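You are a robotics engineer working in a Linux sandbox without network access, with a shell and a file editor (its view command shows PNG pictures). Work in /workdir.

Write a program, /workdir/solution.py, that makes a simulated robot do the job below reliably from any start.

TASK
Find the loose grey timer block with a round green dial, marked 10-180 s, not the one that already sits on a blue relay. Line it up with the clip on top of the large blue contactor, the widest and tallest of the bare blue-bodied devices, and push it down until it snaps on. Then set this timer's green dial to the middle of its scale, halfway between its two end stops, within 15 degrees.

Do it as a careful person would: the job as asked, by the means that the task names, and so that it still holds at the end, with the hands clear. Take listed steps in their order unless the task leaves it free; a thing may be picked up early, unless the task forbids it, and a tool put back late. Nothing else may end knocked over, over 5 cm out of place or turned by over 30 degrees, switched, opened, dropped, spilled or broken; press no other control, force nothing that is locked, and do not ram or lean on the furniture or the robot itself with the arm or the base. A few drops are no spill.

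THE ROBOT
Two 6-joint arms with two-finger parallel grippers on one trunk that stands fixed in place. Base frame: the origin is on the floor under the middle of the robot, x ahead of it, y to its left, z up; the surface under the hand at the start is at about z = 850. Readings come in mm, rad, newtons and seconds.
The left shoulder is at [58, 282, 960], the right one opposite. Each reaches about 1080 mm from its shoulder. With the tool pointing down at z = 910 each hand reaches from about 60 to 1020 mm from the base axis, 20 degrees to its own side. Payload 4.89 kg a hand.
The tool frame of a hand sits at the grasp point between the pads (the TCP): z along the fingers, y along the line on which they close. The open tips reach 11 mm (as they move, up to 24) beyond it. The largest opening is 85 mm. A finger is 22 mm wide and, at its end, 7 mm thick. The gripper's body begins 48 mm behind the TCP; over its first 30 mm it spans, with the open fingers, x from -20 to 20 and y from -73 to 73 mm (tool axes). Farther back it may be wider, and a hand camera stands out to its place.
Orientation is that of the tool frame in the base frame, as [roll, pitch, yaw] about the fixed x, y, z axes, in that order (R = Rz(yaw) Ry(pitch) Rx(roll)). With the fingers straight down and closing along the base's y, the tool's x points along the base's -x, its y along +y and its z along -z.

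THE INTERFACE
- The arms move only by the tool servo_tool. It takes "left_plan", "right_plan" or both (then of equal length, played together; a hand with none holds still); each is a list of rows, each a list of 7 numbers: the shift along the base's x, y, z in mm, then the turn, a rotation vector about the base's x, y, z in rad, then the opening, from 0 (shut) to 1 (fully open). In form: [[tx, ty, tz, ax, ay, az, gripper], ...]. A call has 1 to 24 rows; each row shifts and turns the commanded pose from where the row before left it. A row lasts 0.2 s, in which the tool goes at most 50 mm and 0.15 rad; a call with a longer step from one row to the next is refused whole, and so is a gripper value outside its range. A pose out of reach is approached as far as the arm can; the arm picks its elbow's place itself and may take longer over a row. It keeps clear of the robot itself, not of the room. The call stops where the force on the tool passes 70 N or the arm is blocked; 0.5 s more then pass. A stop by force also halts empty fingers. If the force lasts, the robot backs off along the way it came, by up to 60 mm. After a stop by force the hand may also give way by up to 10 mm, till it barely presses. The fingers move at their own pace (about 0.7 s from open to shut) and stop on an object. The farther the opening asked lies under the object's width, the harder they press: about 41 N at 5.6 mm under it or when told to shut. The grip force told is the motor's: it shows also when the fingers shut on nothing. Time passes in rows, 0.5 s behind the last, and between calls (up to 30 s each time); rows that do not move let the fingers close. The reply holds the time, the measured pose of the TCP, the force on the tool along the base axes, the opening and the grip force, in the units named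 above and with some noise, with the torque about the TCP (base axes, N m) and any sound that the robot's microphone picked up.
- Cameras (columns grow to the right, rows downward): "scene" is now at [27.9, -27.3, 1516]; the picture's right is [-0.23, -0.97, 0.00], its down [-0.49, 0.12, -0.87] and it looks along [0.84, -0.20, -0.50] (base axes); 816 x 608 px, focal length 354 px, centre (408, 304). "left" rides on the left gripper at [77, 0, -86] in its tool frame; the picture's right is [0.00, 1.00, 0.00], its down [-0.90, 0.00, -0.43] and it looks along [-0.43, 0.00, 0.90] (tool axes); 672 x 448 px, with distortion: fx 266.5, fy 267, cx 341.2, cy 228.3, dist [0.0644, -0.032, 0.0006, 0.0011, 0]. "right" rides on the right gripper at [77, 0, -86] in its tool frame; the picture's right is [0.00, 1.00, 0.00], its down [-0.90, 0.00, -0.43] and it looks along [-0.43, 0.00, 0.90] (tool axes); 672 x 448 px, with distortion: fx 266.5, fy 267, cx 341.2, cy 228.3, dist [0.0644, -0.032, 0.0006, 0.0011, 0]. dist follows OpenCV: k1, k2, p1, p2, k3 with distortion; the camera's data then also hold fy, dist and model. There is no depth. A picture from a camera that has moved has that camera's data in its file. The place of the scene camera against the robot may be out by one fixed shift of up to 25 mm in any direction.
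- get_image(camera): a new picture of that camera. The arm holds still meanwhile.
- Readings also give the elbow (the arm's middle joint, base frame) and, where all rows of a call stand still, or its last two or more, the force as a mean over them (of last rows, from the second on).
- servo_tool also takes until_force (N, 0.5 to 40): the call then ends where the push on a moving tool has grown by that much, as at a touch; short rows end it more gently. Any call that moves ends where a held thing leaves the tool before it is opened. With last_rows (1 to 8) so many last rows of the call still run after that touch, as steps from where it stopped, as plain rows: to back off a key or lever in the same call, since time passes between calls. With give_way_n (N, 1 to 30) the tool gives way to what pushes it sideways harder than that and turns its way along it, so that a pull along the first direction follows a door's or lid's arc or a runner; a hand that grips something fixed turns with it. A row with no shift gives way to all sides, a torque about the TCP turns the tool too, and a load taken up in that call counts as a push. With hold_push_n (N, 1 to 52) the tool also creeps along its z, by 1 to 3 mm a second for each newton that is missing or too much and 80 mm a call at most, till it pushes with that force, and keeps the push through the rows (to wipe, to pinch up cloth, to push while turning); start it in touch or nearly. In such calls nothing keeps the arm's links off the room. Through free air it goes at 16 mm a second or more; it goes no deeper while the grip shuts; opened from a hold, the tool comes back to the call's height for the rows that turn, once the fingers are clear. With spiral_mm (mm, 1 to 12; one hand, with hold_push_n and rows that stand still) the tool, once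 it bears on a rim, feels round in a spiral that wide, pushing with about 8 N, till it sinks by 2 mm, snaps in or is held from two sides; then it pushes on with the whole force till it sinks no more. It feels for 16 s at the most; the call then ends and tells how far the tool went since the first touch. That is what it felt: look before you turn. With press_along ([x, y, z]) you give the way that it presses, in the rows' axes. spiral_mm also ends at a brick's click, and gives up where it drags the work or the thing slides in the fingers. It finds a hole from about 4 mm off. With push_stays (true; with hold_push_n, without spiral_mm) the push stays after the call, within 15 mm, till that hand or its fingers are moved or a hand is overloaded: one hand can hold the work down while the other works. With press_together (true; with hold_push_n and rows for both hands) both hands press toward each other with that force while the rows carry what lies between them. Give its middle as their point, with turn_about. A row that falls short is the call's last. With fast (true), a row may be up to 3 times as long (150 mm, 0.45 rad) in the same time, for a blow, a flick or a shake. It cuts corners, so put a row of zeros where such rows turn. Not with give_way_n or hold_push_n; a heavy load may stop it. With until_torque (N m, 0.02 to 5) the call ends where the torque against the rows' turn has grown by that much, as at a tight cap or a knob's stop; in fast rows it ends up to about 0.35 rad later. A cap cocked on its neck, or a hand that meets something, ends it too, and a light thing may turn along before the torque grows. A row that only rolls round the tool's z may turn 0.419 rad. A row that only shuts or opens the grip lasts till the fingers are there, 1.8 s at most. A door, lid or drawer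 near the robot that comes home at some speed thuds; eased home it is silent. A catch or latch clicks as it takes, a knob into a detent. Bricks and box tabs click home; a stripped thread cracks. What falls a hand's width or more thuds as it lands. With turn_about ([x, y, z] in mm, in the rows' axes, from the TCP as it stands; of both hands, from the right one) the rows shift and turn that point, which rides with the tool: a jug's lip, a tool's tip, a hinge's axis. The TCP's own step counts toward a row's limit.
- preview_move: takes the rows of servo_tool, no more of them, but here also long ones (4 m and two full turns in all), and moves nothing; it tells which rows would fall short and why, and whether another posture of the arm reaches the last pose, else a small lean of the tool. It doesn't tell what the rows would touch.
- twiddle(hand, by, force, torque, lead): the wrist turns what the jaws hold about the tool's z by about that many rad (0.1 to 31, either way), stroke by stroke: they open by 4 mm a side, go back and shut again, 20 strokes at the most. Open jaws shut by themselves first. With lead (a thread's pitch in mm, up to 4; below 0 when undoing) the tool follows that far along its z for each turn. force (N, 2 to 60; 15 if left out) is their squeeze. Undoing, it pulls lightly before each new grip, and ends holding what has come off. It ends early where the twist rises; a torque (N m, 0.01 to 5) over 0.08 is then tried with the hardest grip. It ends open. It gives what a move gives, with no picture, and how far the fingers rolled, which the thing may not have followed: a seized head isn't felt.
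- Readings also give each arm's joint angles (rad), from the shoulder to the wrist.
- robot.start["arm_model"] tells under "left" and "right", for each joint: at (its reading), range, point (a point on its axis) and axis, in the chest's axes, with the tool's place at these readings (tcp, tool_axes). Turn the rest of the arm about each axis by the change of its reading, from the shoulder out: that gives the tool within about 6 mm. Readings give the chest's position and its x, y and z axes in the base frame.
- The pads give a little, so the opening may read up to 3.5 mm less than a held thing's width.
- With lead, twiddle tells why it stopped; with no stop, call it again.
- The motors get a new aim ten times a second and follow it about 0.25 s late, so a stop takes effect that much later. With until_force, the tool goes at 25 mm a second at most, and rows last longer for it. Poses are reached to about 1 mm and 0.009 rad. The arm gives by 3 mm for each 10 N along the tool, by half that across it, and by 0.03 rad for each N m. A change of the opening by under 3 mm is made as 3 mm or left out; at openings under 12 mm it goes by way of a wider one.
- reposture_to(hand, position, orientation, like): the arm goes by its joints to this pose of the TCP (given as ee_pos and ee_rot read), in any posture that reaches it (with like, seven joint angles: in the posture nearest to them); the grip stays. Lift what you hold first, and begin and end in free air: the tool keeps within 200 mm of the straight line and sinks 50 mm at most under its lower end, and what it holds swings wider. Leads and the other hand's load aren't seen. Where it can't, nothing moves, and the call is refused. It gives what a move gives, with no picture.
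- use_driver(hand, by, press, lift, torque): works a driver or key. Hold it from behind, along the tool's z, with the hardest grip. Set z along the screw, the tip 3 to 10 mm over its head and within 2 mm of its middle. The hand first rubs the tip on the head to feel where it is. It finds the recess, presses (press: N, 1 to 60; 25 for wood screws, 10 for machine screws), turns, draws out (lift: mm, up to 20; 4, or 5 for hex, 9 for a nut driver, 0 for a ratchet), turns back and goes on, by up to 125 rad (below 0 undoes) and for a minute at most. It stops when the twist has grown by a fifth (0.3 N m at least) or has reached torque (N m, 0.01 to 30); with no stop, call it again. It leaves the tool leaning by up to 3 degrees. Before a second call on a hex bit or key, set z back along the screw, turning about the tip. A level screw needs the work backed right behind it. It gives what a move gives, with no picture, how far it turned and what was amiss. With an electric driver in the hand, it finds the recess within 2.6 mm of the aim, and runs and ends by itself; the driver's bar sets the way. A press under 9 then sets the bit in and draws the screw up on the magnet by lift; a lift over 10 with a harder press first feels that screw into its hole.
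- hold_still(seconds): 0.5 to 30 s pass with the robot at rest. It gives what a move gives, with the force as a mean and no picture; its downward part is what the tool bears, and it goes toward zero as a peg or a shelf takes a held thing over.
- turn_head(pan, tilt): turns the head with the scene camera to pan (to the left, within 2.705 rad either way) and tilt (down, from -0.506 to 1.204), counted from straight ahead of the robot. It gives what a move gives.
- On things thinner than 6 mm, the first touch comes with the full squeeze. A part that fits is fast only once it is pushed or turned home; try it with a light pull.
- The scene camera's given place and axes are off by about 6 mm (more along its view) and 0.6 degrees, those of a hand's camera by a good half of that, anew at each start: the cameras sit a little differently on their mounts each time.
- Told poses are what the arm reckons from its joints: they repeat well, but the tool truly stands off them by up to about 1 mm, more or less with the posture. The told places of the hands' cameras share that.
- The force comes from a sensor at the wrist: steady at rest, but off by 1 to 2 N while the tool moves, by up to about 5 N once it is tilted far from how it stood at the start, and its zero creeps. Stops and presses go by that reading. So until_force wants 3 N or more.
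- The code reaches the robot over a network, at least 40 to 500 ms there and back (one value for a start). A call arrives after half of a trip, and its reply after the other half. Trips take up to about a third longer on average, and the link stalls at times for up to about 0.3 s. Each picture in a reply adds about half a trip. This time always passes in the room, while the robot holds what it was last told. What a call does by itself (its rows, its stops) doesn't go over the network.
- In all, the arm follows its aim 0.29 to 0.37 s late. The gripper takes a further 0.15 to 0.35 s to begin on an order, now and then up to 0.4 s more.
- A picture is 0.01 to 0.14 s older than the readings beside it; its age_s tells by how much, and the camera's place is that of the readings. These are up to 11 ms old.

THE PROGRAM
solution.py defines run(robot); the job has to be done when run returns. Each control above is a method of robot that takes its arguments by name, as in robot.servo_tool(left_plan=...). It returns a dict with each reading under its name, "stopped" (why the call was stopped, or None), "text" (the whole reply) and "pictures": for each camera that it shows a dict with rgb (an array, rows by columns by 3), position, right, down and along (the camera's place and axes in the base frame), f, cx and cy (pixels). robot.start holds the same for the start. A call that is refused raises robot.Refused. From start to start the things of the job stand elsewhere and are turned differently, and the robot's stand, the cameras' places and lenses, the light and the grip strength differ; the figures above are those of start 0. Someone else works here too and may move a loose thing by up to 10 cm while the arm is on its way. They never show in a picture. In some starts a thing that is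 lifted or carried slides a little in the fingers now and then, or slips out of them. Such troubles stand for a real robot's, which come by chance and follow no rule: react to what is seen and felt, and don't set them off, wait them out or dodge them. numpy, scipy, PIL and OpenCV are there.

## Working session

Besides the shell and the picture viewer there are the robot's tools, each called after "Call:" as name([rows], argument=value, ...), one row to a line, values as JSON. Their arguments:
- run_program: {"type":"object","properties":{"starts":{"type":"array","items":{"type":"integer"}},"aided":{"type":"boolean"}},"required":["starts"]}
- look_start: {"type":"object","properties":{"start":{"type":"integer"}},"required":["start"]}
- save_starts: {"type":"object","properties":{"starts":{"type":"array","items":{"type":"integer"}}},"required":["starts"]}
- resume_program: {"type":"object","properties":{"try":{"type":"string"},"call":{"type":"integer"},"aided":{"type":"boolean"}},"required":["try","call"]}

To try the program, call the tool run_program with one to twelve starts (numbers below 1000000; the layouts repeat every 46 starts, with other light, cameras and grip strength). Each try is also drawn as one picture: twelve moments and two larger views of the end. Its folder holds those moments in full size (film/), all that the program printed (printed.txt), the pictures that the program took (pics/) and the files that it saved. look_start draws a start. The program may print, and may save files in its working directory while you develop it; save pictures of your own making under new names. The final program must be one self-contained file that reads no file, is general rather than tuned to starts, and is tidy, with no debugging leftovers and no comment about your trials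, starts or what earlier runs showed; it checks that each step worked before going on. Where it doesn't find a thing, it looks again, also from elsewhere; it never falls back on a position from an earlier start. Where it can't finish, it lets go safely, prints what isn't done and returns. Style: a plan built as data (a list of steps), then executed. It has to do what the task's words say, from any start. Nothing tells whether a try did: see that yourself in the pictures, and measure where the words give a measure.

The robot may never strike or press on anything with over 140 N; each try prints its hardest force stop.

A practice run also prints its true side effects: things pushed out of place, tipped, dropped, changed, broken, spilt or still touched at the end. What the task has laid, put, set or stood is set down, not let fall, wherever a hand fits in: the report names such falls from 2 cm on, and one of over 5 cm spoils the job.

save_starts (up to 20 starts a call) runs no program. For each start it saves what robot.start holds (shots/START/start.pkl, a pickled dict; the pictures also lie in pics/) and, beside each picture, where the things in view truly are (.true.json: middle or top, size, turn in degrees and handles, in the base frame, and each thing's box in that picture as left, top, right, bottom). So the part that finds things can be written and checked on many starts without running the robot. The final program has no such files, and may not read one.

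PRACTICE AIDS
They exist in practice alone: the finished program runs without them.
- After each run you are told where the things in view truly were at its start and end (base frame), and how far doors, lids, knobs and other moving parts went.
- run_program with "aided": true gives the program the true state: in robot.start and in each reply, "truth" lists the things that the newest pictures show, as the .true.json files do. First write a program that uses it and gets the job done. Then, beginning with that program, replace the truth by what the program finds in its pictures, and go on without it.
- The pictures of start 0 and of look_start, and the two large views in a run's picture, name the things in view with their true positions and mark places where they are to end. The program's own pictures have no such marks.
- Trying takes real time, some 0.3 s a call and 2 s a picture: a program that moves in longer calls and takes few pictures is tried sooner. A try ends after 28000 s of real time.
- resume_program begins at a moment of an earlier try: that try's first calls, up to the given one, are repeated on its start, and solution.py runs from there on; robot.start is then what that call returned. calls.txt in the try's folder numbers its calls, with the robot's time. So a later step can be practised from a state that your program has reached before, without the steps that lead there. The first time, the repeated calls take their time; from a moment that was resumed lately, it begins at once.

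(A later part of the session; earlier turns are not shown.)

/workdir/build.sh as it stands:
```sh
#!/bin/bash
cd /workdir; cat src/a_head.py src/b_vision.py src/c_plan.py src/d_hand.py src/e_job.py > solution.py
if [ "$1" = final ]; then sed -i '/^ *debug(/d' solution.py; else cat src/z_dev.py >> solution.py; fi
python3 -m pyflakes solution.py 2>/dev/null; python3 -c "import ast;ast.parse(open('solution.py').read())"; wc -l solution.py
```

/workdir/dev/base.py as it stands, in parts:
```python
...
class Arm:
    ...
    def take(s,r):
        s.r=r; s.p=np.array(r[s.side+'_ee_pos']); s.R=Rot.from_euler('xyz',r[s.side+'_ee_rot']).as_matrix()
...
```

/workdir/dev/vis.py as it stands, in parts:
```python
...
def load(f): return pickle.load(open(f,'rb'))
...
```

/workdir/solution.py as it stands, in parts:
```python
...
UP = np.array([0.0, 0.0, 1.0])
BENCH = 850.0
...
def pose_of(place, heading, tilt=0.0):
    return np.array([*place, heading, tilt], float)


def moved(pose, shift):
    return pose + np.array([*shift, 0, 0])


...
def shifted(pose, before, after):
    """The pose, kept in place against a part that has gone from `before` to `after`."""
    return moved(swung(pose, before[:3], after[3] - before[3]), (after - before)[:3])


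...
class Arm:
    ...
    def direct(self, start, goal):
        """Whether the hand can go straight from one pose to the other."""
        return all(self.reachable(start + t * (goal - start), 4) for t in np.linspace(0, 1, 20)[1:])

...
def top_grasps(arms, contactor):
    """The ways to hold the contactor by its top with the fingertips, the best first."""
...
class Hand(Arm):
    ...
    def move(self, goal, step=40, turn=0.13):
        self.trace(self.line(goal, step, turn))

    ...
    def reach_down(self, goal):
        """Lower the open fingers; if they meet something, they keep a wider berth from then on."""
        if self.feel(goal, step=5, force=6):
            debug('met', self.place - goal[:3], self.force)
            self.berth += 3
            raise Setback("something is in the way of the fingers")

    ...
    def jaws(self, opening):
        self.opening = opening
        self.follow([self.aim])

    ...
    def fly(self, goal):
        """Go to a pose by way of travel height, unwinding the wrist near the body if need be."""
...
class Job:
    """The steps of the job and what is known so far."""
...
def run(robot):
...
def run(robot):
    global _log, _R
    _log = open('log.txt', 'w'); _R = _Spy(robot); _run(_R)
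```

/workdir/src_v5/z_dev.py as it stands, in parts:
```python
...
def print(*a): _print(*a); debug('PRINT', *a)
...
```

View /workdir/runs/038_start200/film.png

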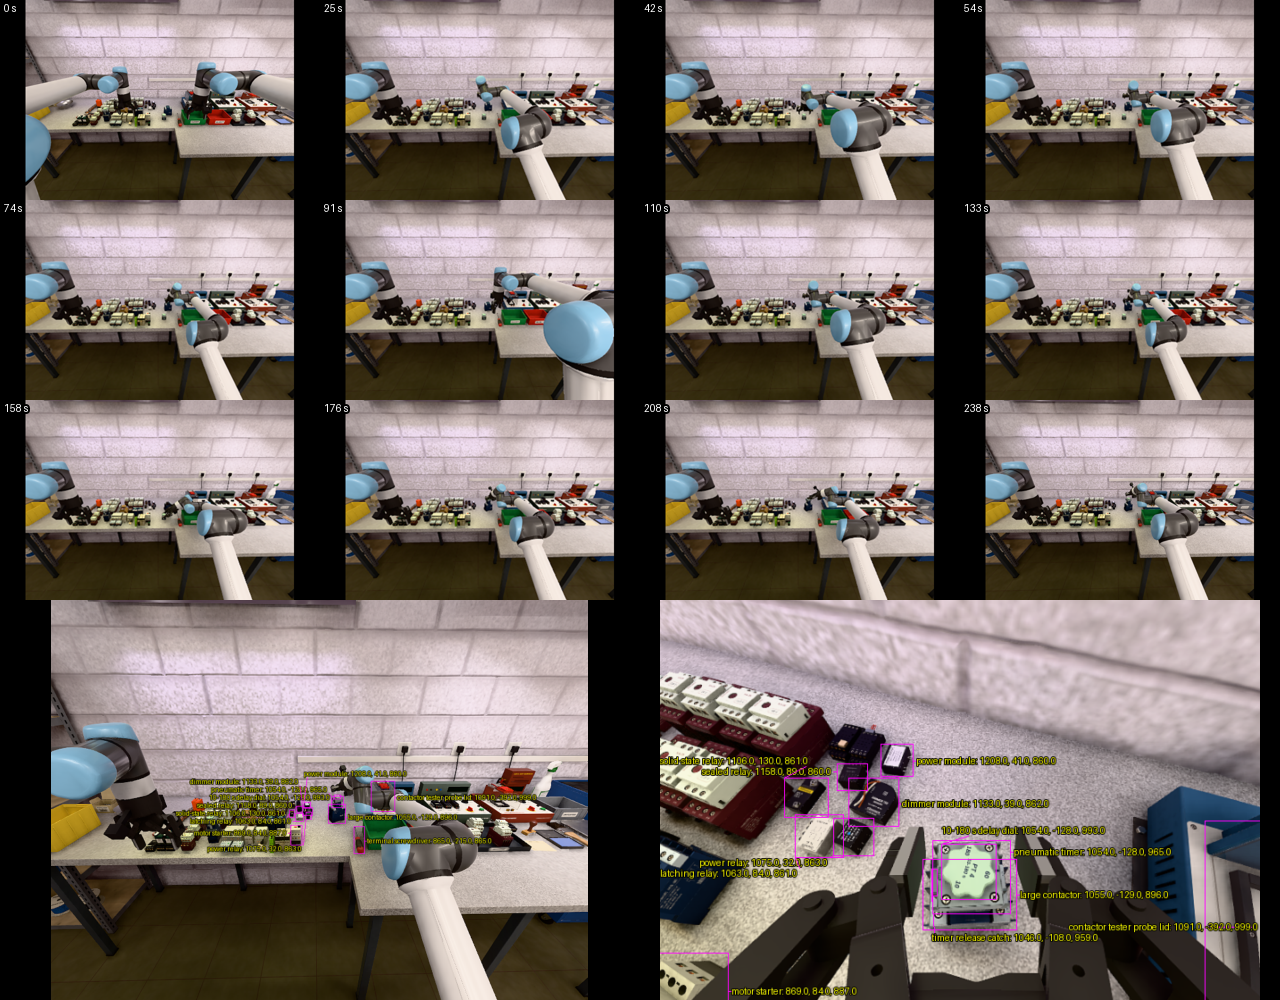

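```bash
cd /workdir && cut -c1-150 runs/038_start204/log.txt | grep -v "done \|see timer" | sed 's/catch -0//; s/  */ /g' | head -16; python3 - <<'E'
import pickle
for n in ('040','054','070','080'):
    import glob
    d=pickle.load(open(f'/workdir/runs/038_start200/p{n}.pkl','rb')); L=d['last']
    print(n,L['right_ee_pos'],L['right_width'],[t for t in d['truth'] if t['name']=='large contactor'])
E
sed -n 40,48p runs/038_start200/calls.txt; ls runs/038_start200/film
```

```text
[9s c4] truth pneum [880, -120, 875] y-90 t0 large [966, -132, 896] y93 t0 dial -90 
[12s c6] truth large [966, -132, 896] y93 t0 dial -90 
[21s c9] truth pneum [880, -120, 875] y-90 t0 large [966, -132, 896] y93 t0 dial -90 
[46s c25] calib right 0.21 [ 3.8 1.1 -2.2] [ 0.4 -0.1 0.1] 849.93
[57s c33] see contactor [ 965.4 -132.1 849.9] y93.4 off 0.3
[57s c33] plan contactor right tilt 35 358>348
[64s c37] see contactor [ 965. -132.2 849.9] y93.5 off 0.4
[80s c47] truth pneum [880, -120, 875] y-90 t0 large [976, -185, 896] y85 t0 dial -90 
[80s c47] see contactor [ 975.1 -185.1 849.9] y84.5 off 54.6
[80s c47] plan seat right tilt 25 360>354
[95s c54] took 42.70 [-12.1 -0.5 31.5]
[97s c55] STOP stopped in row 8 (right hand): the held thing left the tool; the commanded pose is now the [ 877.5 -119.9 952. ]
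[97s c55] PRINT Could not pick up the timer: stopped in row 8 (right hand): the held thing left the tool; the commanded pose is now the measured one.
[104s c60] truth pneum [887, -120, 875] y-90 t0 large [976, -185, 896] y85 t0 dial -90 
[106s c62] truth large [976, -185, 896] y85 t0 dial -90
[113s c65] truth pneum [887, -120, 875] y-90 t0 large [976, -185, 896] y85 t0 dial -90 
040 [1041.4, -128.9, 980.7] 85.1 [{'name': 'large contactor', 'centre': [1050.0, -128.0, 896.0], 'size': [56.0, 83.0, 92.0], 'yaw': 4.0, 'tilt': 0, 'foot_top_z': [850.0, 942.0]}]
054 [771.3, -110.7, 1109.9] 84.8 [{'name': 'large contactor', 'centre': [1052.0, -127.0, 896.0], 'size': [56.0, 83.0, 92.0], 'yaw': 6.0, 'tilt': 0, 'foot_top_z': [850.0, 942.0]}]
070 [1043.8, -129.0, 978.8] 84.8 [{'name': 'large contactor', 'centre': [1052.0, -127.0, 896.0], 'size': [56.0, 83.0, 92.0], 'yaw': 6.0, 'tilt': 0, 'foot_top_z': [850.0, 942.0]}]
080 [975.2, -155.5, 982.5] 84.8 [{'name': 'large contactor', 'centre': [1053.0, -128.0, 896.0], 'size': [56.0, 83.0, 92.0], 'yaw': 23.0, 'tilt': 0, 'foot_top_z': [850.0, 942.0]}]
40 69.1 s get_image
41 70.5 s servo_tool
42 72.3 s servo_tool
43 74.5 s servo_tool
44 75.9 s servo_tool
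45 77.0 s servo_tool
46 78.6 s servo_tool
47 80.0 s servo_tool
48 81.5 s servo_tool
00_0s.png
01_25s.png
02_42s.png
03_54s.png
04_74s.png
05_91s.png
06_110s.png
07_133s.png
08_158s.png
09_176s.png
10_208s.png
11_238s.png
```

```bash
cd /workdir && printf 'def run(robot):\n    robot.hold_still(seconds=1)\n' > solution.py
```

```text
(no output)
```

Call:
resume_program(try="038_start200", call=54)

```text
start 200: the program ran to its end; ended at 98 s after 1 calls; force stops 0; side effects: none; picture: runs/039_start200/film.png
truly, at the start (base frame, mm): large contactor middle [966.0, -117.0, 896.0], turned 3.0 degrees; 10-180 s delay dial middle [880.0, -70.0, 903.0], turned to -90.0 degrees (shut -135.0, open 135.0); level timer mode dial middle [799.0, 188.0, 915.0], turned to -0.0 degrees (shut -135.0, open 135.0); level timer range dial middle [812.0, 189.0, 915.0], turned to -0.0 degrees (shut -135.0, open 135.0); level timer time dial middle [825.0, 189.0, 917.0], turned to -0.0 degrees (shut -135.0, open 135.0); phase monitor middle [823.0, 163.0, 890.0], turned -90.0 degrees; level timer middle [815.0, 186.0, 882.0], turned -88.0 degrees; time relay middle [823.0, 142.0, 890.0], turned -90.0 degrees; float switch middle [810.0, 243.0, 871.0], turned -112.0 degrees; float switch lead middle [844.0, 215.0, 899.0]; time relay middle [824.0, 119.0, 890.0], turned -90.0 degrees; float middle [805.0, 246.0, 865.0], slid to 5.0 (shut 0.0, open 8.0); current dial middle [869.0, 100.0, 926.0], turned to 0.0 degrees (shut -135.0, open 135.0); push-button contact block middle [798.0, 71.0, 863.0], turned -87.0 degrees; starter stop button middle [869.0, 86.0, 922.0], slid to 4.0 (shut 0.0, open 4.0); contact block catch middle [778.0, 347.0, 858.0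], turned to -0.0 degrees (shut 0.0, open 16.0)
truly, at the end (base frame, mm): large contactor middle [1052.0, -127.0, 896.0], turned 6.0 degrees; 10-180 s delay dial middle [880.0, -70.0, 903.0], turned to -90.0 degrees (shut -135.0, open 135.0); pneumatic timer middle [880.0, -70.0, 875.0], turned -90.0 degrees; timer release catch middle [859.0, -70.0, 869.0], turned to -0.0 degrees (shut 0.0, open 16.0); starter start button middle [870.0, 70.0, 926.0], slid to 0.0 (shut 0.0, open 4.0); terminal screwdriver middle [865.0, -215.0, 865.0], turned -2.0 degrees; starter stop button middle [869.0, 86.0, 922.0], slid to 4.0 (shut 0.0, open 4.0); current dial middle [869.0, 100.0, 926.0], turned to 0.0 degrees (shut -135.0, open 135.0); time relay time dial middle [828.0, 124.0, 931.0], turned to 0.0 degrees (shut -135.0, open 135.0); time relay range dial middle [837.0, 124.0, 931.0], turned to 0.0 degrees (shut -135.0, open 135.0); push-button contact block middle [798.0, 71.0, 863.0], turned -87.0 degrees; motor starter middle [869.0, 84.0, 887.0], turned -89.0 degrees; time relay time dial middle [828.0, 147.0, 931.0], turned to 0.0 degrees (shut -135.0, open 135.0); time relay range dial middle [836.0, 147.0, 931.0], turned to 0.0 degrees (shut -135.0, open 135.0); time relay middle [824.0, 119.0, 890.0], turned -90.0 degrees; contact carrier middle [1052.0, -125.0, 938.0], slid to -0.0 (shut 0.0, open 4.0)
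truly, parts that move: 10-180 s delay dial turns from -135 (shut) to 135 (open) degrees: -90 at the start, -90 to -90 on the way, -90 at the end; level timer mode dial turns from -135 (shut) to 135 (open) degrees: -0 at the start, -0 to -0 on the way, -0 at the end; level timer range dial turns from -135 (shut) to 135 (open) degrees: -0 at the start, -0 to -0 on the way, -0 at the end; level timer time dial turns from -135 (shut) to 135 (open) degrees: -0 at the start, -0 to -0 on the way, -0 at the end; float slides from 0 (shut) to 8 (open) mm: 5 at the start, 5 to 5 on the way, 5 at the end; current dial turns from -135 (shut) to 135 (open) degrees: 0 at the start, 0 to 0 on the way, 0 at the end; starter stop button slides from 0 (shut) to 4 (open) mm: 4 at the start, 4 to 4 on the way, 4 at the end; contact block catch turns from 0 (shut) to 16 (open) degrees: -0 at the start, -0 to -0 on the way, -0 at the end
```

Call:
resume_program(try="038_start200", call=80)

```text
start 200: the program ran to its end; ended at 146 s after 1 calls; force stops 0; side effects: big contactor was pushed out of place; picture: runs/040_start200/film.png
truly, at the start (base frame, mm): large contactor middle [966.0, -117.0, 896.0], turned 3.0 degrees; 10-180 s delay dial middle [880.0, -70.0, 903.0], turned to -90.0 degrees (shut -135.0, open 135.0); level timer mode dial middle [799.0, 188.0, 915.0], turned to -0.0 degrees (shut -135.0, open 135.0); level timer range dial middle [812.0, 189.0, 915.0], turned to -0.0 degrees (shut -135.0, open 135.0); level timer time dial middle [825.0, 189.0, 917.0], turned to -0.0 degrees (shut -135.0, open 135.0); phase monitor middle [823.0, 163.0, 890.0], turned -90.0 degrees; level timer middle [815.0, 186.0, 882.0], turned -88.0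 degrees; time relay middle [823.0, 142.0, 890.0], turned -90.0 degrees; float switch middle [810.0, 243.0, 871.0], turned -112.0 degrees; float switch lead middle [844.0, 215.0, 899.0]; time relay middle [824.0, 119.0, 890.0], turned -90.0 degrees; float middle [805.0, 246.0, 865.0], slid to 5.0 (shut 0.0, open 8.0); current dial middle [869.0, 100.0, 926.0], turned to 0.0 degrees (shut -135.0, open 135.0); push-button contact block middle [798.0, 71.0, 863.0], turned -87.0 degrees; starter stop button middle [869.0, 86.0, 922.0], slid to 4.0 (shut 0.0, open 4.0); contact block catch middle [778.0, 347.0, 858.0], turned to -0.0 degrees (shut 0.0, open 16.0)
truly, at the end (base frame, mm): large contactor middle [1053.0, -128.0, 896.0], turned 23.0 degrees; 10-180 s delay dial middle [880.0, -70.0, 903.0], turned to -90.0 degrees (shut -135.0, open 135.0); contact carrier middle [1053.0, -127.0, 938.0], slid to -0.0 (shut 0.0, open 4.0); pneumatic timer middle [880.0, -70.0, 875.0], turned -90.0 degrees; terminal screwdriver middle [865.0, -215.0, 865.0], turned -2.0 degrees; timer release catch middle [859.0, -70.0, 869.0], turned to -0.0 degrees (shut 0.0, open 16.0); power relay middle [1075.0, 32.0, 863.0], turned -92.0 degrees; green box middle [860.0, -350.0, 888.0], turned -90.0 degrees; contactor tester probe lid middle [1091.0, -392.0, 999.0], turned to -0.0 degrees (shut 0.0, open 130.0); dimmer module middle [1133.0, 39.0, 862.0], turned -94.0 degrees; latching relay middle [1063.0, 84.0, 861.0], turned -87.0 degrees; motor starter middle [869.0, 84.0, 887.0], turned -89.0 degrees; push-button contact block middle [798.0, 71.0, 863.0], turned -87.0 degrees; time relay middle [824.0, 119.0, 890.0], turned -90.0 degrees; sealed relay middle [1158.0, 89.0, 860.0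], turned -75.0 degrees; contact carrier middle [964.0, 168.0, 924.0], slid to -0.0 (shut 0.0, open 4.0)
truly, parts that move: 10-180 s delay dial turns from -135 (shut) to 135 (open) degrees: -90 at the start, -90 to -90 on the way, -90 at the end; level timer mode dial turns from -135 (shut) to 135 (open) degrees: -0 at the start, -0 to -0 on the way, -0 at the end; level timer range dial turns from -135 (shut) to 135 (open) degrees: -0 at the start, -0 to -0 on the way, -0 at the end; level timer time dial turns from -135 (shut) to 135 (open) degrees: -0 at the start, -0 to -0 on the way, -0 at the end; float slides from 0 (shut) to 8 (open) mm: 5 at the start, 5 to 5 on the way, 5 at the end; current dial turns from -135 (shut) to 135 (open) degrees: 0 at the start, 0 to 0 on the way, 0 at the end; starter stop button slides from 0 (shut) to 4 (open) mm: 4 at the start, 4 to 4 on the way, 4 at the end; contact block catch turns from 0 (shut) to 16 (open) degrees: -0 at the start, -0 to -0 on the way, -0 at the end
```

```bash
cd /workdir && ./build.sh
```

```text
1556 solution.py
```

```bash
cd /workdir && cat > dev/mkn.py <<'E'
import sys,subprocess
subprocess.run(['/workdir/build.sh'])
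x,y,a=map(float,sys.argv[1:4])
open('/workdir/solution.py','a').write(f'''
def _run(robot):
    job = Job(robot); hand = job.hand
    for a in job.hands: a.home = np.array([880, -70, BENCH])
    start = pose_of([1053, -128, 850.5], radians(23.3)); goal = pose_of([{x}, {y}, 850.5], radians({a}))
    for g in top_grasps(job.hands[:1], start):
        leave = shifted(g.take, start, goal)
        if hand.direct(g.take, leave): break
    hand.opening = 85; hand.fly(moved(g.take, 25 * UP)); hand.reach_down(g.take); hand.jaws(0)
    print(hand.width, np.degrees(g.take[3:]))
    hand.move(leave, step=4, turn=0.03); hand.jaws(85); hand.move(moved(hand.aim, 45 * UP))
''')
E
python3 dev/mkn.py 1033 -125 23
```

```text
1556 solution.py
```

Call:
resume_program(try="038_start200", call=80)

```text
start 200: the program ran to its end; ended at 158 s after 8 calls; force stops 0; side effects: big contactor was pushed out of place; picture: runs/041_start200/film.png
truly, at the start (base frame, mm): large contactor middle [966.0, -117.0, 896.0], turned 3.0 degrees; 10-180 s delay dial middle [880.0, -70.0, 903.0], turned to -90.0 degrees (shut -135.0, open 135.0); level timer mode dial middle [799.0, 188.0, 915.0], turned to -0.0 degrees (shut -135.0, open 135.0); level timer range dial middle [812.0, 189.0, 915.0], turned to -0.0 degrees (shut -135.0, open 135.0); level timer time dial middle [825.0, 189.0, 917.0], turned to -0.0 degrees (shut -135.0, open 135.0); phase monitor middle [823.0, 163.0, 890.0], turned -90.0 degrees; level timer middle [815.0, 186.0, 882.0], turned -88.0 degrees; time relay middle [823.0, 142.0, 890.0], turned -90.0 degrees; float switch middle [810.0, 243.0, 871.0], turned -112.0 degrees; float switch lead middle [844.0, 215.0, 899.0]; time relay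 middle [824.0, 119.0, 890.0], turned -90.0 degrees; float middle [805.0, 246.0, 865.0], slid to 5.0 (shut 0.0, open 8.0); current dial middle [869.0, 100.0, 926.0], turned to 0.0 degrees (shut -135.0, open 135.0); push-button contact block middle [798.0, 71.0, 863.0], turned -87.0 degrees; starter stop button middle [869.0, 86.0, 922.0], slid to 4.0 (shut 0.0, open 4.0); contact block catch middle [778.0, 347.0, 858.0], turned to -0.0 degrees (shut 0.0, open 16.0)
truly, at the end (base frame, mm): large contactor middle [1034.0, -125.0, 896.0], turned 23.0 degrees; 10-180 s delay dial middle [880.0, -70.0, 903.0], turned to -90.0 degrees (shut -135.0, open 135.0); contact carrier middle [1033.0, -124.0, 938.0], slid to -0.0 (shut 0.0, open 4.0); pneumatic timer middle [880.0, -70.0, 875.0], turned -90.0 degrees; power relay middle [1075.0, 32.0, 863.0], turned -92.0 degrees; timer release catch middle [859.0, -70.0, 869.0], turned to -0.0 degrees (shut 0.0, open 16.0); terminal screwdriver middle [865.0, -215.0, 865.0], turned -2.0 degrees; dimmer module middle [1133.0, 39.0, 862.0], turned -94.0 degrees; latching relay middle [1063.0, 84.0, 861.0], turned -87.0 degrees; starter start button middle [870.0, 70.0, 926.0], slid to 0.0 (shut 0.0, open 4.0); contactor tester probe lid middle [1091.0, -392.0, 999.0], turned to -0.0 degrees (shut 0.0, open 130.0); motor starter middle [869.0, 84.0, 887.0], turned -89.0 degrees; power module middle [1208.0, 41.0, 860.0], turned -80.0 degrees; sealed relay middle [1158.0, 89.0, 860.0], turned -75.0 degrees; green box middle [860.0, -350.0, 888.0], turned -90.0 degrees; solid-state relay middle [1106.0, 130.0, 861.0], turned -89.0 degrees
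truly, parts that move: 10-180 s delay dial turns from -135 (shut) to 135 (open) degrees: -90 at the start, -90 to -90 on the way, -90 at the end; level timer mode dial turns from -135 (shut) to 135 (open) degrees: -0 at the start, -0 to -0 on the way, -0 at the end; level timer range dial turns from -135 (shut) to 135 (open) degrees: -0 at the start, -0 to -0 on the way, -0 at the end; level timer time dial turns from -135 (shut) to 135 (open) degrees: -0 at the start, -0 to -0 on the way, -0 at the end; float slides from 0 (shut) to 8 (open) mm: 5 at the start, 5 to 5 on the way, 5 at the end; current dial turns from -135 (shut) to 135 (open) degrees: 0 at the start, 0 to 0 on the way, 0 at the end; starter stop button slides from 0 (shut) to 4 (open) mm: 4 at the start, 4 to 4 on the way, 4 at the end; contact block catch turns from 0 (shut) to 16 (open) degrees: -0 at the start, -0 to -0 on the way, -0 at the end
65.9 [23.3 35. ]
```

```bash
cd /workdir && python3 dev/mkn.py 1053 -128 8
```

```text
1556 solution.py
```

Call:
resume_program(try="038_start200", call=80)

```text
start 200: the program ran to its end; ended at 157 s after 8 calls; force stops 0; side effects: none; picture: runs/042_start200/film.png
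truly, at the start (base frame, mm): large contactor middle [966.0, -117.0, 896.0], turned 3.0 degrees; 10-180 s delay dial middle [880.0, -70.0, 903.0], turned to -90.0 degrees (shut -135.0, open 135.0); level timer mode dial middle [799.0, 188.0, 915.0], turned to -0.0 degrees (shut -135.0, open 135.0); level timer range dial middle [812.0, 189.0, 915.0], turned to -0.0 degrees (shut -135.0, open 135.0); level timer time dial middle [825.0, 189.0, 917.0], turned to -0.0 degrees (shut -135.0, open 135.0); phase monitor middle [823.0, 163.0, 890.0], turned -90.0 degrees; level timer middle [815.0, 186.0, 882.0], turned -88.0 degrees; time relay middle [823.0, 142.0, 890.0], turned -90.0 degrees; float switch middle [810.0, 243.0, 871.0], turned -112.0 degrees; float switch lead middle [844.0, 215.0, 899.0]; time relay middle [824.0, 119.0, 890.0], turned -90.0 degrees; float middle [805.0, 246.0, 865.0], slid to 5.0 (shut 0.0, open 8.0); current dial middle [869.0, 100.0, 926.0], turned to 0.0 degrees (shut -135.0, open 135.0); push-button contact block middle [798.0, 71.0, 863.0], turned -87.0 degrees; starter stop button middle [869.0, 86.0, 922.0], slid to 4.0 (shut 0.0, open 4.0); contact block catch middle [778.0, 347.0, 858.0], turned to -0.0 degrees (shut 0.0, open 16.0)
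truly, at the end (base frame, mm): large contactor middle [1053.0, -129.0, 896.0], turned 9.0 degrees; 10-180 s delay dial middle [880.0, -70.0, 903.0], turned to -90.0 degrees (shut -135.0, open 135.0); contact carrier middle [1053.0, -128.0, 938.0], slid to -0.0 (shut 0.0, open 4.0); pneumatic timer middle [880.0, -70.0, 875.0], turned -90.0 degrees; power relay middle [1075.0, 32.0, 863.0], turned -92.0 degrees; timer release catch middle [859.0, -70.0, 869.0], turned to -0.0 degrees (shut 0.0, open 16.0); dimmer module middle [1133.0, 39.0, 862.0], turned -94.0 degrees; terminal screwdriver middle [865.0, -215.0, 865.0], turned -2.0 degrees; latching relay middle [1063.0, 84.0, 861.0], turned -87.0 degrees; contactor tester probe lid middle [1091.0, -392.0, 999.0], turned to -0.0 degrees (shut 0.0, open 130.0); power module middle [1208.0, 41.0, 860.0], turned -80.0 degrees; sealed relay middle [1158.0, 89.0, 860.0], turned -75.0 degrees; motor starter middle [869.0, 84.0, 887.0], turned -89.0 degrees; solid-state relay middle [1106.0, 130.0, 861.0], turned -89.0 degrees; green box middle [860.0, -350.0, 888.0], turned -90.0 degrees; flat-pin relay socket middle [1216.0, 97.0, 864.0], turned -85.0 degrees
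truly, parts that move: 10-180 s delay dial turns from -135 (shut) to 135 (open) degrees: -90 at the start, -90 to -90 on the way, -90 at the end; level timer mode dial turns from -135 (shut) to 135 (open) degrees: -0 at the start, -0 to -0 on the way, -0 at the end; level timer range dial turns from -135 (shut) to 135 (open) degrees: -0 at the start, -0 to -0 on the way, -0 at the end; level timer time dial turns from -135 (shut) to 135 (open) degrees: -0 at the start, -0 to -0 on the way, -0 at the end; float slides from 0 (shut) to 8 (open) mm: 5 at the start, 5 to 5 on the way, 5 at the end; current dial turns from -135 (shut) to 135 (open) degrees: 0 at the start, 0 to 0 on the way, 0 at the end; starter stop button slides from 0 (shut) to 4 (open) mm: 4 at the start, 4 to 4 on the way, 4 at the end; contact block catch turns from 0 (shut) to 16 (open) degrees: -0 at the start, -0 to -0 on the way, -0 at the end
67.5 [33.3 45. ]
```

```bash
cd /workdir && python3 dev/mkn.py 1006 -122 23
```

```text
1556 solution.py
```

Call:
resume_program(try="038_start200", call=80)

```text
start 200: the program ran to its end; ended at 159 s after 8 calls; force stops 0; side effects: none; picture: runs/043_start200/film.png
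truly, at the start (base frame, mm): large contactor middle [966.0, -117.0, 896.0], turned 3.0 degrees; 10-180 s delay dial middle [880.0, -70.0, 903.0], turned to -90.0 degrees (shut -135.0, open 135.0); level timer mode dial middle [799.0, 188.0, 915.0], turned to -0.0 degrees (shut -135.0, open 135.0); level timer range dial middle [812.0, 189.0, 915.0], turned to -0.0 degrees (shut -135.0, open 135.0); level timer time dial middle [825.0, 189.0, 917.0], turned to -0.0 degrees (shut -135.0, open 135.0); phase monitor middle [823.0, 163.0, 890.0], turned -90.0 degrees; level timer middle [815.0, 186.0, 882.0], turned -88.0 degrees; time relay middle [823.0, 142.0, 890.0], turned -90.0 degrees; float switch middle [810.0, 243.0, 871.0], turned -112.0 degrees; float switch lead middle [844.0, 215.0, 899.0]; time relay middle [824.0, 119.0, 890.0], turned -90.0 degrees; float middle [805.0, 246.0, 865.0], slid to 5.0 (shut 0.0, open 8.0); current dial middle [869.0, 100.0, 926.0], turned to 0.0 degrees (shut -135.0, open 135.0); push-button contact block middle [798.0, 71.0, 863.0], turned -87.0 degrees; starter stop button middle [869.0, 86.0, 922.0], slid to 4.0 (shut 0.0, open 4.0); contact block catch middle [778.0, 347.0, 858.0], turned to -0.0 degrees (shut 0.0, open 16.0)
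truly, at the end (base frame, mm): large contactor middle [1007.0, -123.0, 896.0], turned 23.0 degrees; 10-180 s delay dial middle [880.0, -70.0, 903.0], turned to -90.0 degrees (shut -135.0, open 135.0); contact carrier middle [1006.0, -121.0, 938.0], slid to -0.0 (shut 0.0, open 4.0); pneumatic timer middle [880.0, -70.0, 875.0], turned -90.0 degrees; timer release catch middle [859.0, -70.0, 869.0], turned to -0.0 degrees (shut 0.0, open 16.0); terminal screwdriver middle [865.0, -215.0, 865.0], turned -2.0 degrees; power relay middle [1075.0, 32.0, 863.0], turned -92.0 degrees; starter start button middle [870.0, 70.0, 926.0], slid to 0.0 (shut 0.0, open 4.0); dimmer module middle [1133.0, 39.0, 862.0], turned -94.0 degrees; latching relay middle [1063.0, 84.0, 861.0], turned -87.0 degrees; starter stop button middle [869.0, 86.0, 922.0], slid to 4.0 (shut 0.0, open 4.0); motor starter middle [869.0, 84.0, 887.0], turned -89.0 degrees; contactor tester probe lid middle [1091.0, -392.0, 999.0], turned to -0.0 degrees (shut 0.0, open 130.0); green box middle [860.0, -350.0, 888.0], turned -90.0 degrees; sealed relay middle [1158.0, 89.0, 860.0], turned -75.0 degrees; power module middle [1208.0, 41.0, 860.0], turned -80.0 degrees
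truly, parts that move: 10-180 s delay dial turns from -135 (shut) to 135 (open) degrees: -90 at the start, -90 to -90 on the way, -90 at the end; level timer mode dial turns from -135 (shut) to 135 (open) degrees: -0 at the start, -0 to -0 on the way, -0 at the end; level timer range dial turns from -135 (shut) to 135 (open) degrees: -0 at the start, -0 to -0 on the way, -0 at the end; level timer time dial turns from -135 (shut) to 135 (open) degrees: -0 at the start, -0 to -0 on the way, -0 at the end; float slides from 0 (shut) to 8 (open) mm: 5 at the start, 5 to 5 on the way, 5 at the end; current dial turns from -135 (shut) to 135 (open) degrees: 0 at the start, 0 to 0 on the way, 0 at the end; starter stop button slides from 0 (shut) to 4 (open) mm: 4 at the start, 4 to 4 on the way, 4 at the end; contact block catch turns from 0 (shut) to 16 (open) degrees: -0 at the start, -0 to -0 on the way, -0 at the end
65.9 [23.3 35. ]
```

```bash
cd /workdir && python3 dev/mkn.py 1020 -124 3
```

```text
1556 solution.py
```

Call:
resume_program(try="038_start200", call=80)

```text
start 200: the program ran to its end; ended at 158 s after 8 calls; force stops 0; side effects: big contactor was pushed out of place; picture: runs/044_start200/film.png
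truly, at the start (base frame, mm): large contactor middle [966.0, -117.0, 896.0], turned 3.0 degrees; 10-180 s delay dial middle [880.0, -70.0, 903.0], turned to -90.0 degrees (shut -135.0, open 135.0); level timer mode dial middle [799.0, 188.0, 915.0], turned to -0.0 degrees (shut -135.0, open 135.0); level timer range dial middle [812.0, 189.0, 915.0], turned to -0.0 degrees (shut -135.0, open 135.0); level timer time dial middle [825.0, 189.0, 917.0], turned to -0.0 degrees (shut -135.0, open 135.0); phase monitor middle [823.0, 163.0, 890.0], turned -90.0 degrees; level timer middle [815.0, 186.0, 882.0], turned -88.0 degrees; time relay middle [823.0, 142.0, 890.0], turned -90.0 degrees; float switch middle [810.0, 243.0, 871.0], turned -112.0 degrees; float switch lead middle [844.0, 215.0, 899.0]; time relay middle [824.0, 119.0, 890.0], turned -90.0 degrees; float middle [805.0, 246.0, 865.0], slid to 5.0 (shut 0.0, open 8.0); current dial middle [869.0, 100.0, 926.0], turned to 0.0 degrees (shut -135.0, open 135.0); push-button contact block middle [798.0, 71.0, 863.0], turned -87.0 degrees; starter stop button middle [869.0, 86.0, 922.0], slid to 4.0 (shut 0.0, open 4.0); contact block catch middle [778.0, 347.0, 858.0], turned to -0.0 degrees (shut 0.0, open 16.0)
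truly, at the end (base frame, mm): large contactor middle [1022.0, -126.0, 896.0], turned 6.0 degrees; 10-180 s delay dial middle [880.0, -70.0, 903.0], turned to -90.0 degrees (shut -135.0, open 135.0); contact carrier middle [1022.0, -124.0, 938.0], slid to -0.0 (shut 0.0, open 4.0); pneumatic timer middle [880.0, -70.0, 875.0], turned -90.0 degrees; timer release catch middle [859.0, -70.0, 869.0], turned to -0.0 degrees (shut 0.0, open 16.0); power relay middle [1075.0, 32.0, 863.0], turned -92.0 degrees; terminal screwdriver middle [865.0, -215.0, 865.0], turned -2.0 degrees; dimmer module middle [1133.0, 39.0, 862.0], turned -94.0 degrees; latching relay middle [1063.0, 84.0, 861.0], turned -87.0 degrees; motor starter middle [869.0, 84.0, 887.0], turned -89.0 degrees; contactor tester probe lid middle [1091.0, -392.0, 999.0], turned to -0.0 degrees (shut 0.0, open 130.0); green box middle [860.0, -350.0, 888.0], turned -90.0 degrees; sealed relay middle [1158.0, 89.0, 860.0], turned -75.0 degrees; power module middle [1208.0, 41.0, 860.0], turned -80.0 degrees; solid-state relay middle [1106.0, 130.0, 861.0], turned -89.0 degrees; contact carrier middle [964.0, 168.0, 924.0], slid to -0.0 (shut 0.0, open 4.0)
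truly, parts that move: 10-180 s delay dial turns from -135 (shut) to 135 (open) degrees: -90 at the start, -90 to -90 on the way, -90 at the end; level timer mode dial turns from -135 (shut) to 135 (open) degrees: -0 at the start, -0 to -0 on the way, -0 at the end; level timer range dial turns from -135 (shut) to 135 (open) degrees: -0 at the start, -0 to -0 on the way, -0 at the end; level timer time dial turns from -135 (shut) to 135 (open) degrees: -0 at the start, -0 to -0 on the way, -0 at the end; float slides from 0 (shut) to 8 (open) mm: 5 at the start, 5 to 5 on the way, 5 at the end; current dial turns from -135 (shut) to 135 (open) degrees: 0 at the start, 0 to 0 on the way, 0 at the end; starter stop button slides from 0 (shut) to 4 (open) mm: 4 at the start, 4 to 4 on the way, 4 at the end; contact block catch turns from 0 (shut) to 16 (open) degrees: -0 at the start, -0 to -0 on the way, -0 at the end
68.8 [38.3 45. ]
```

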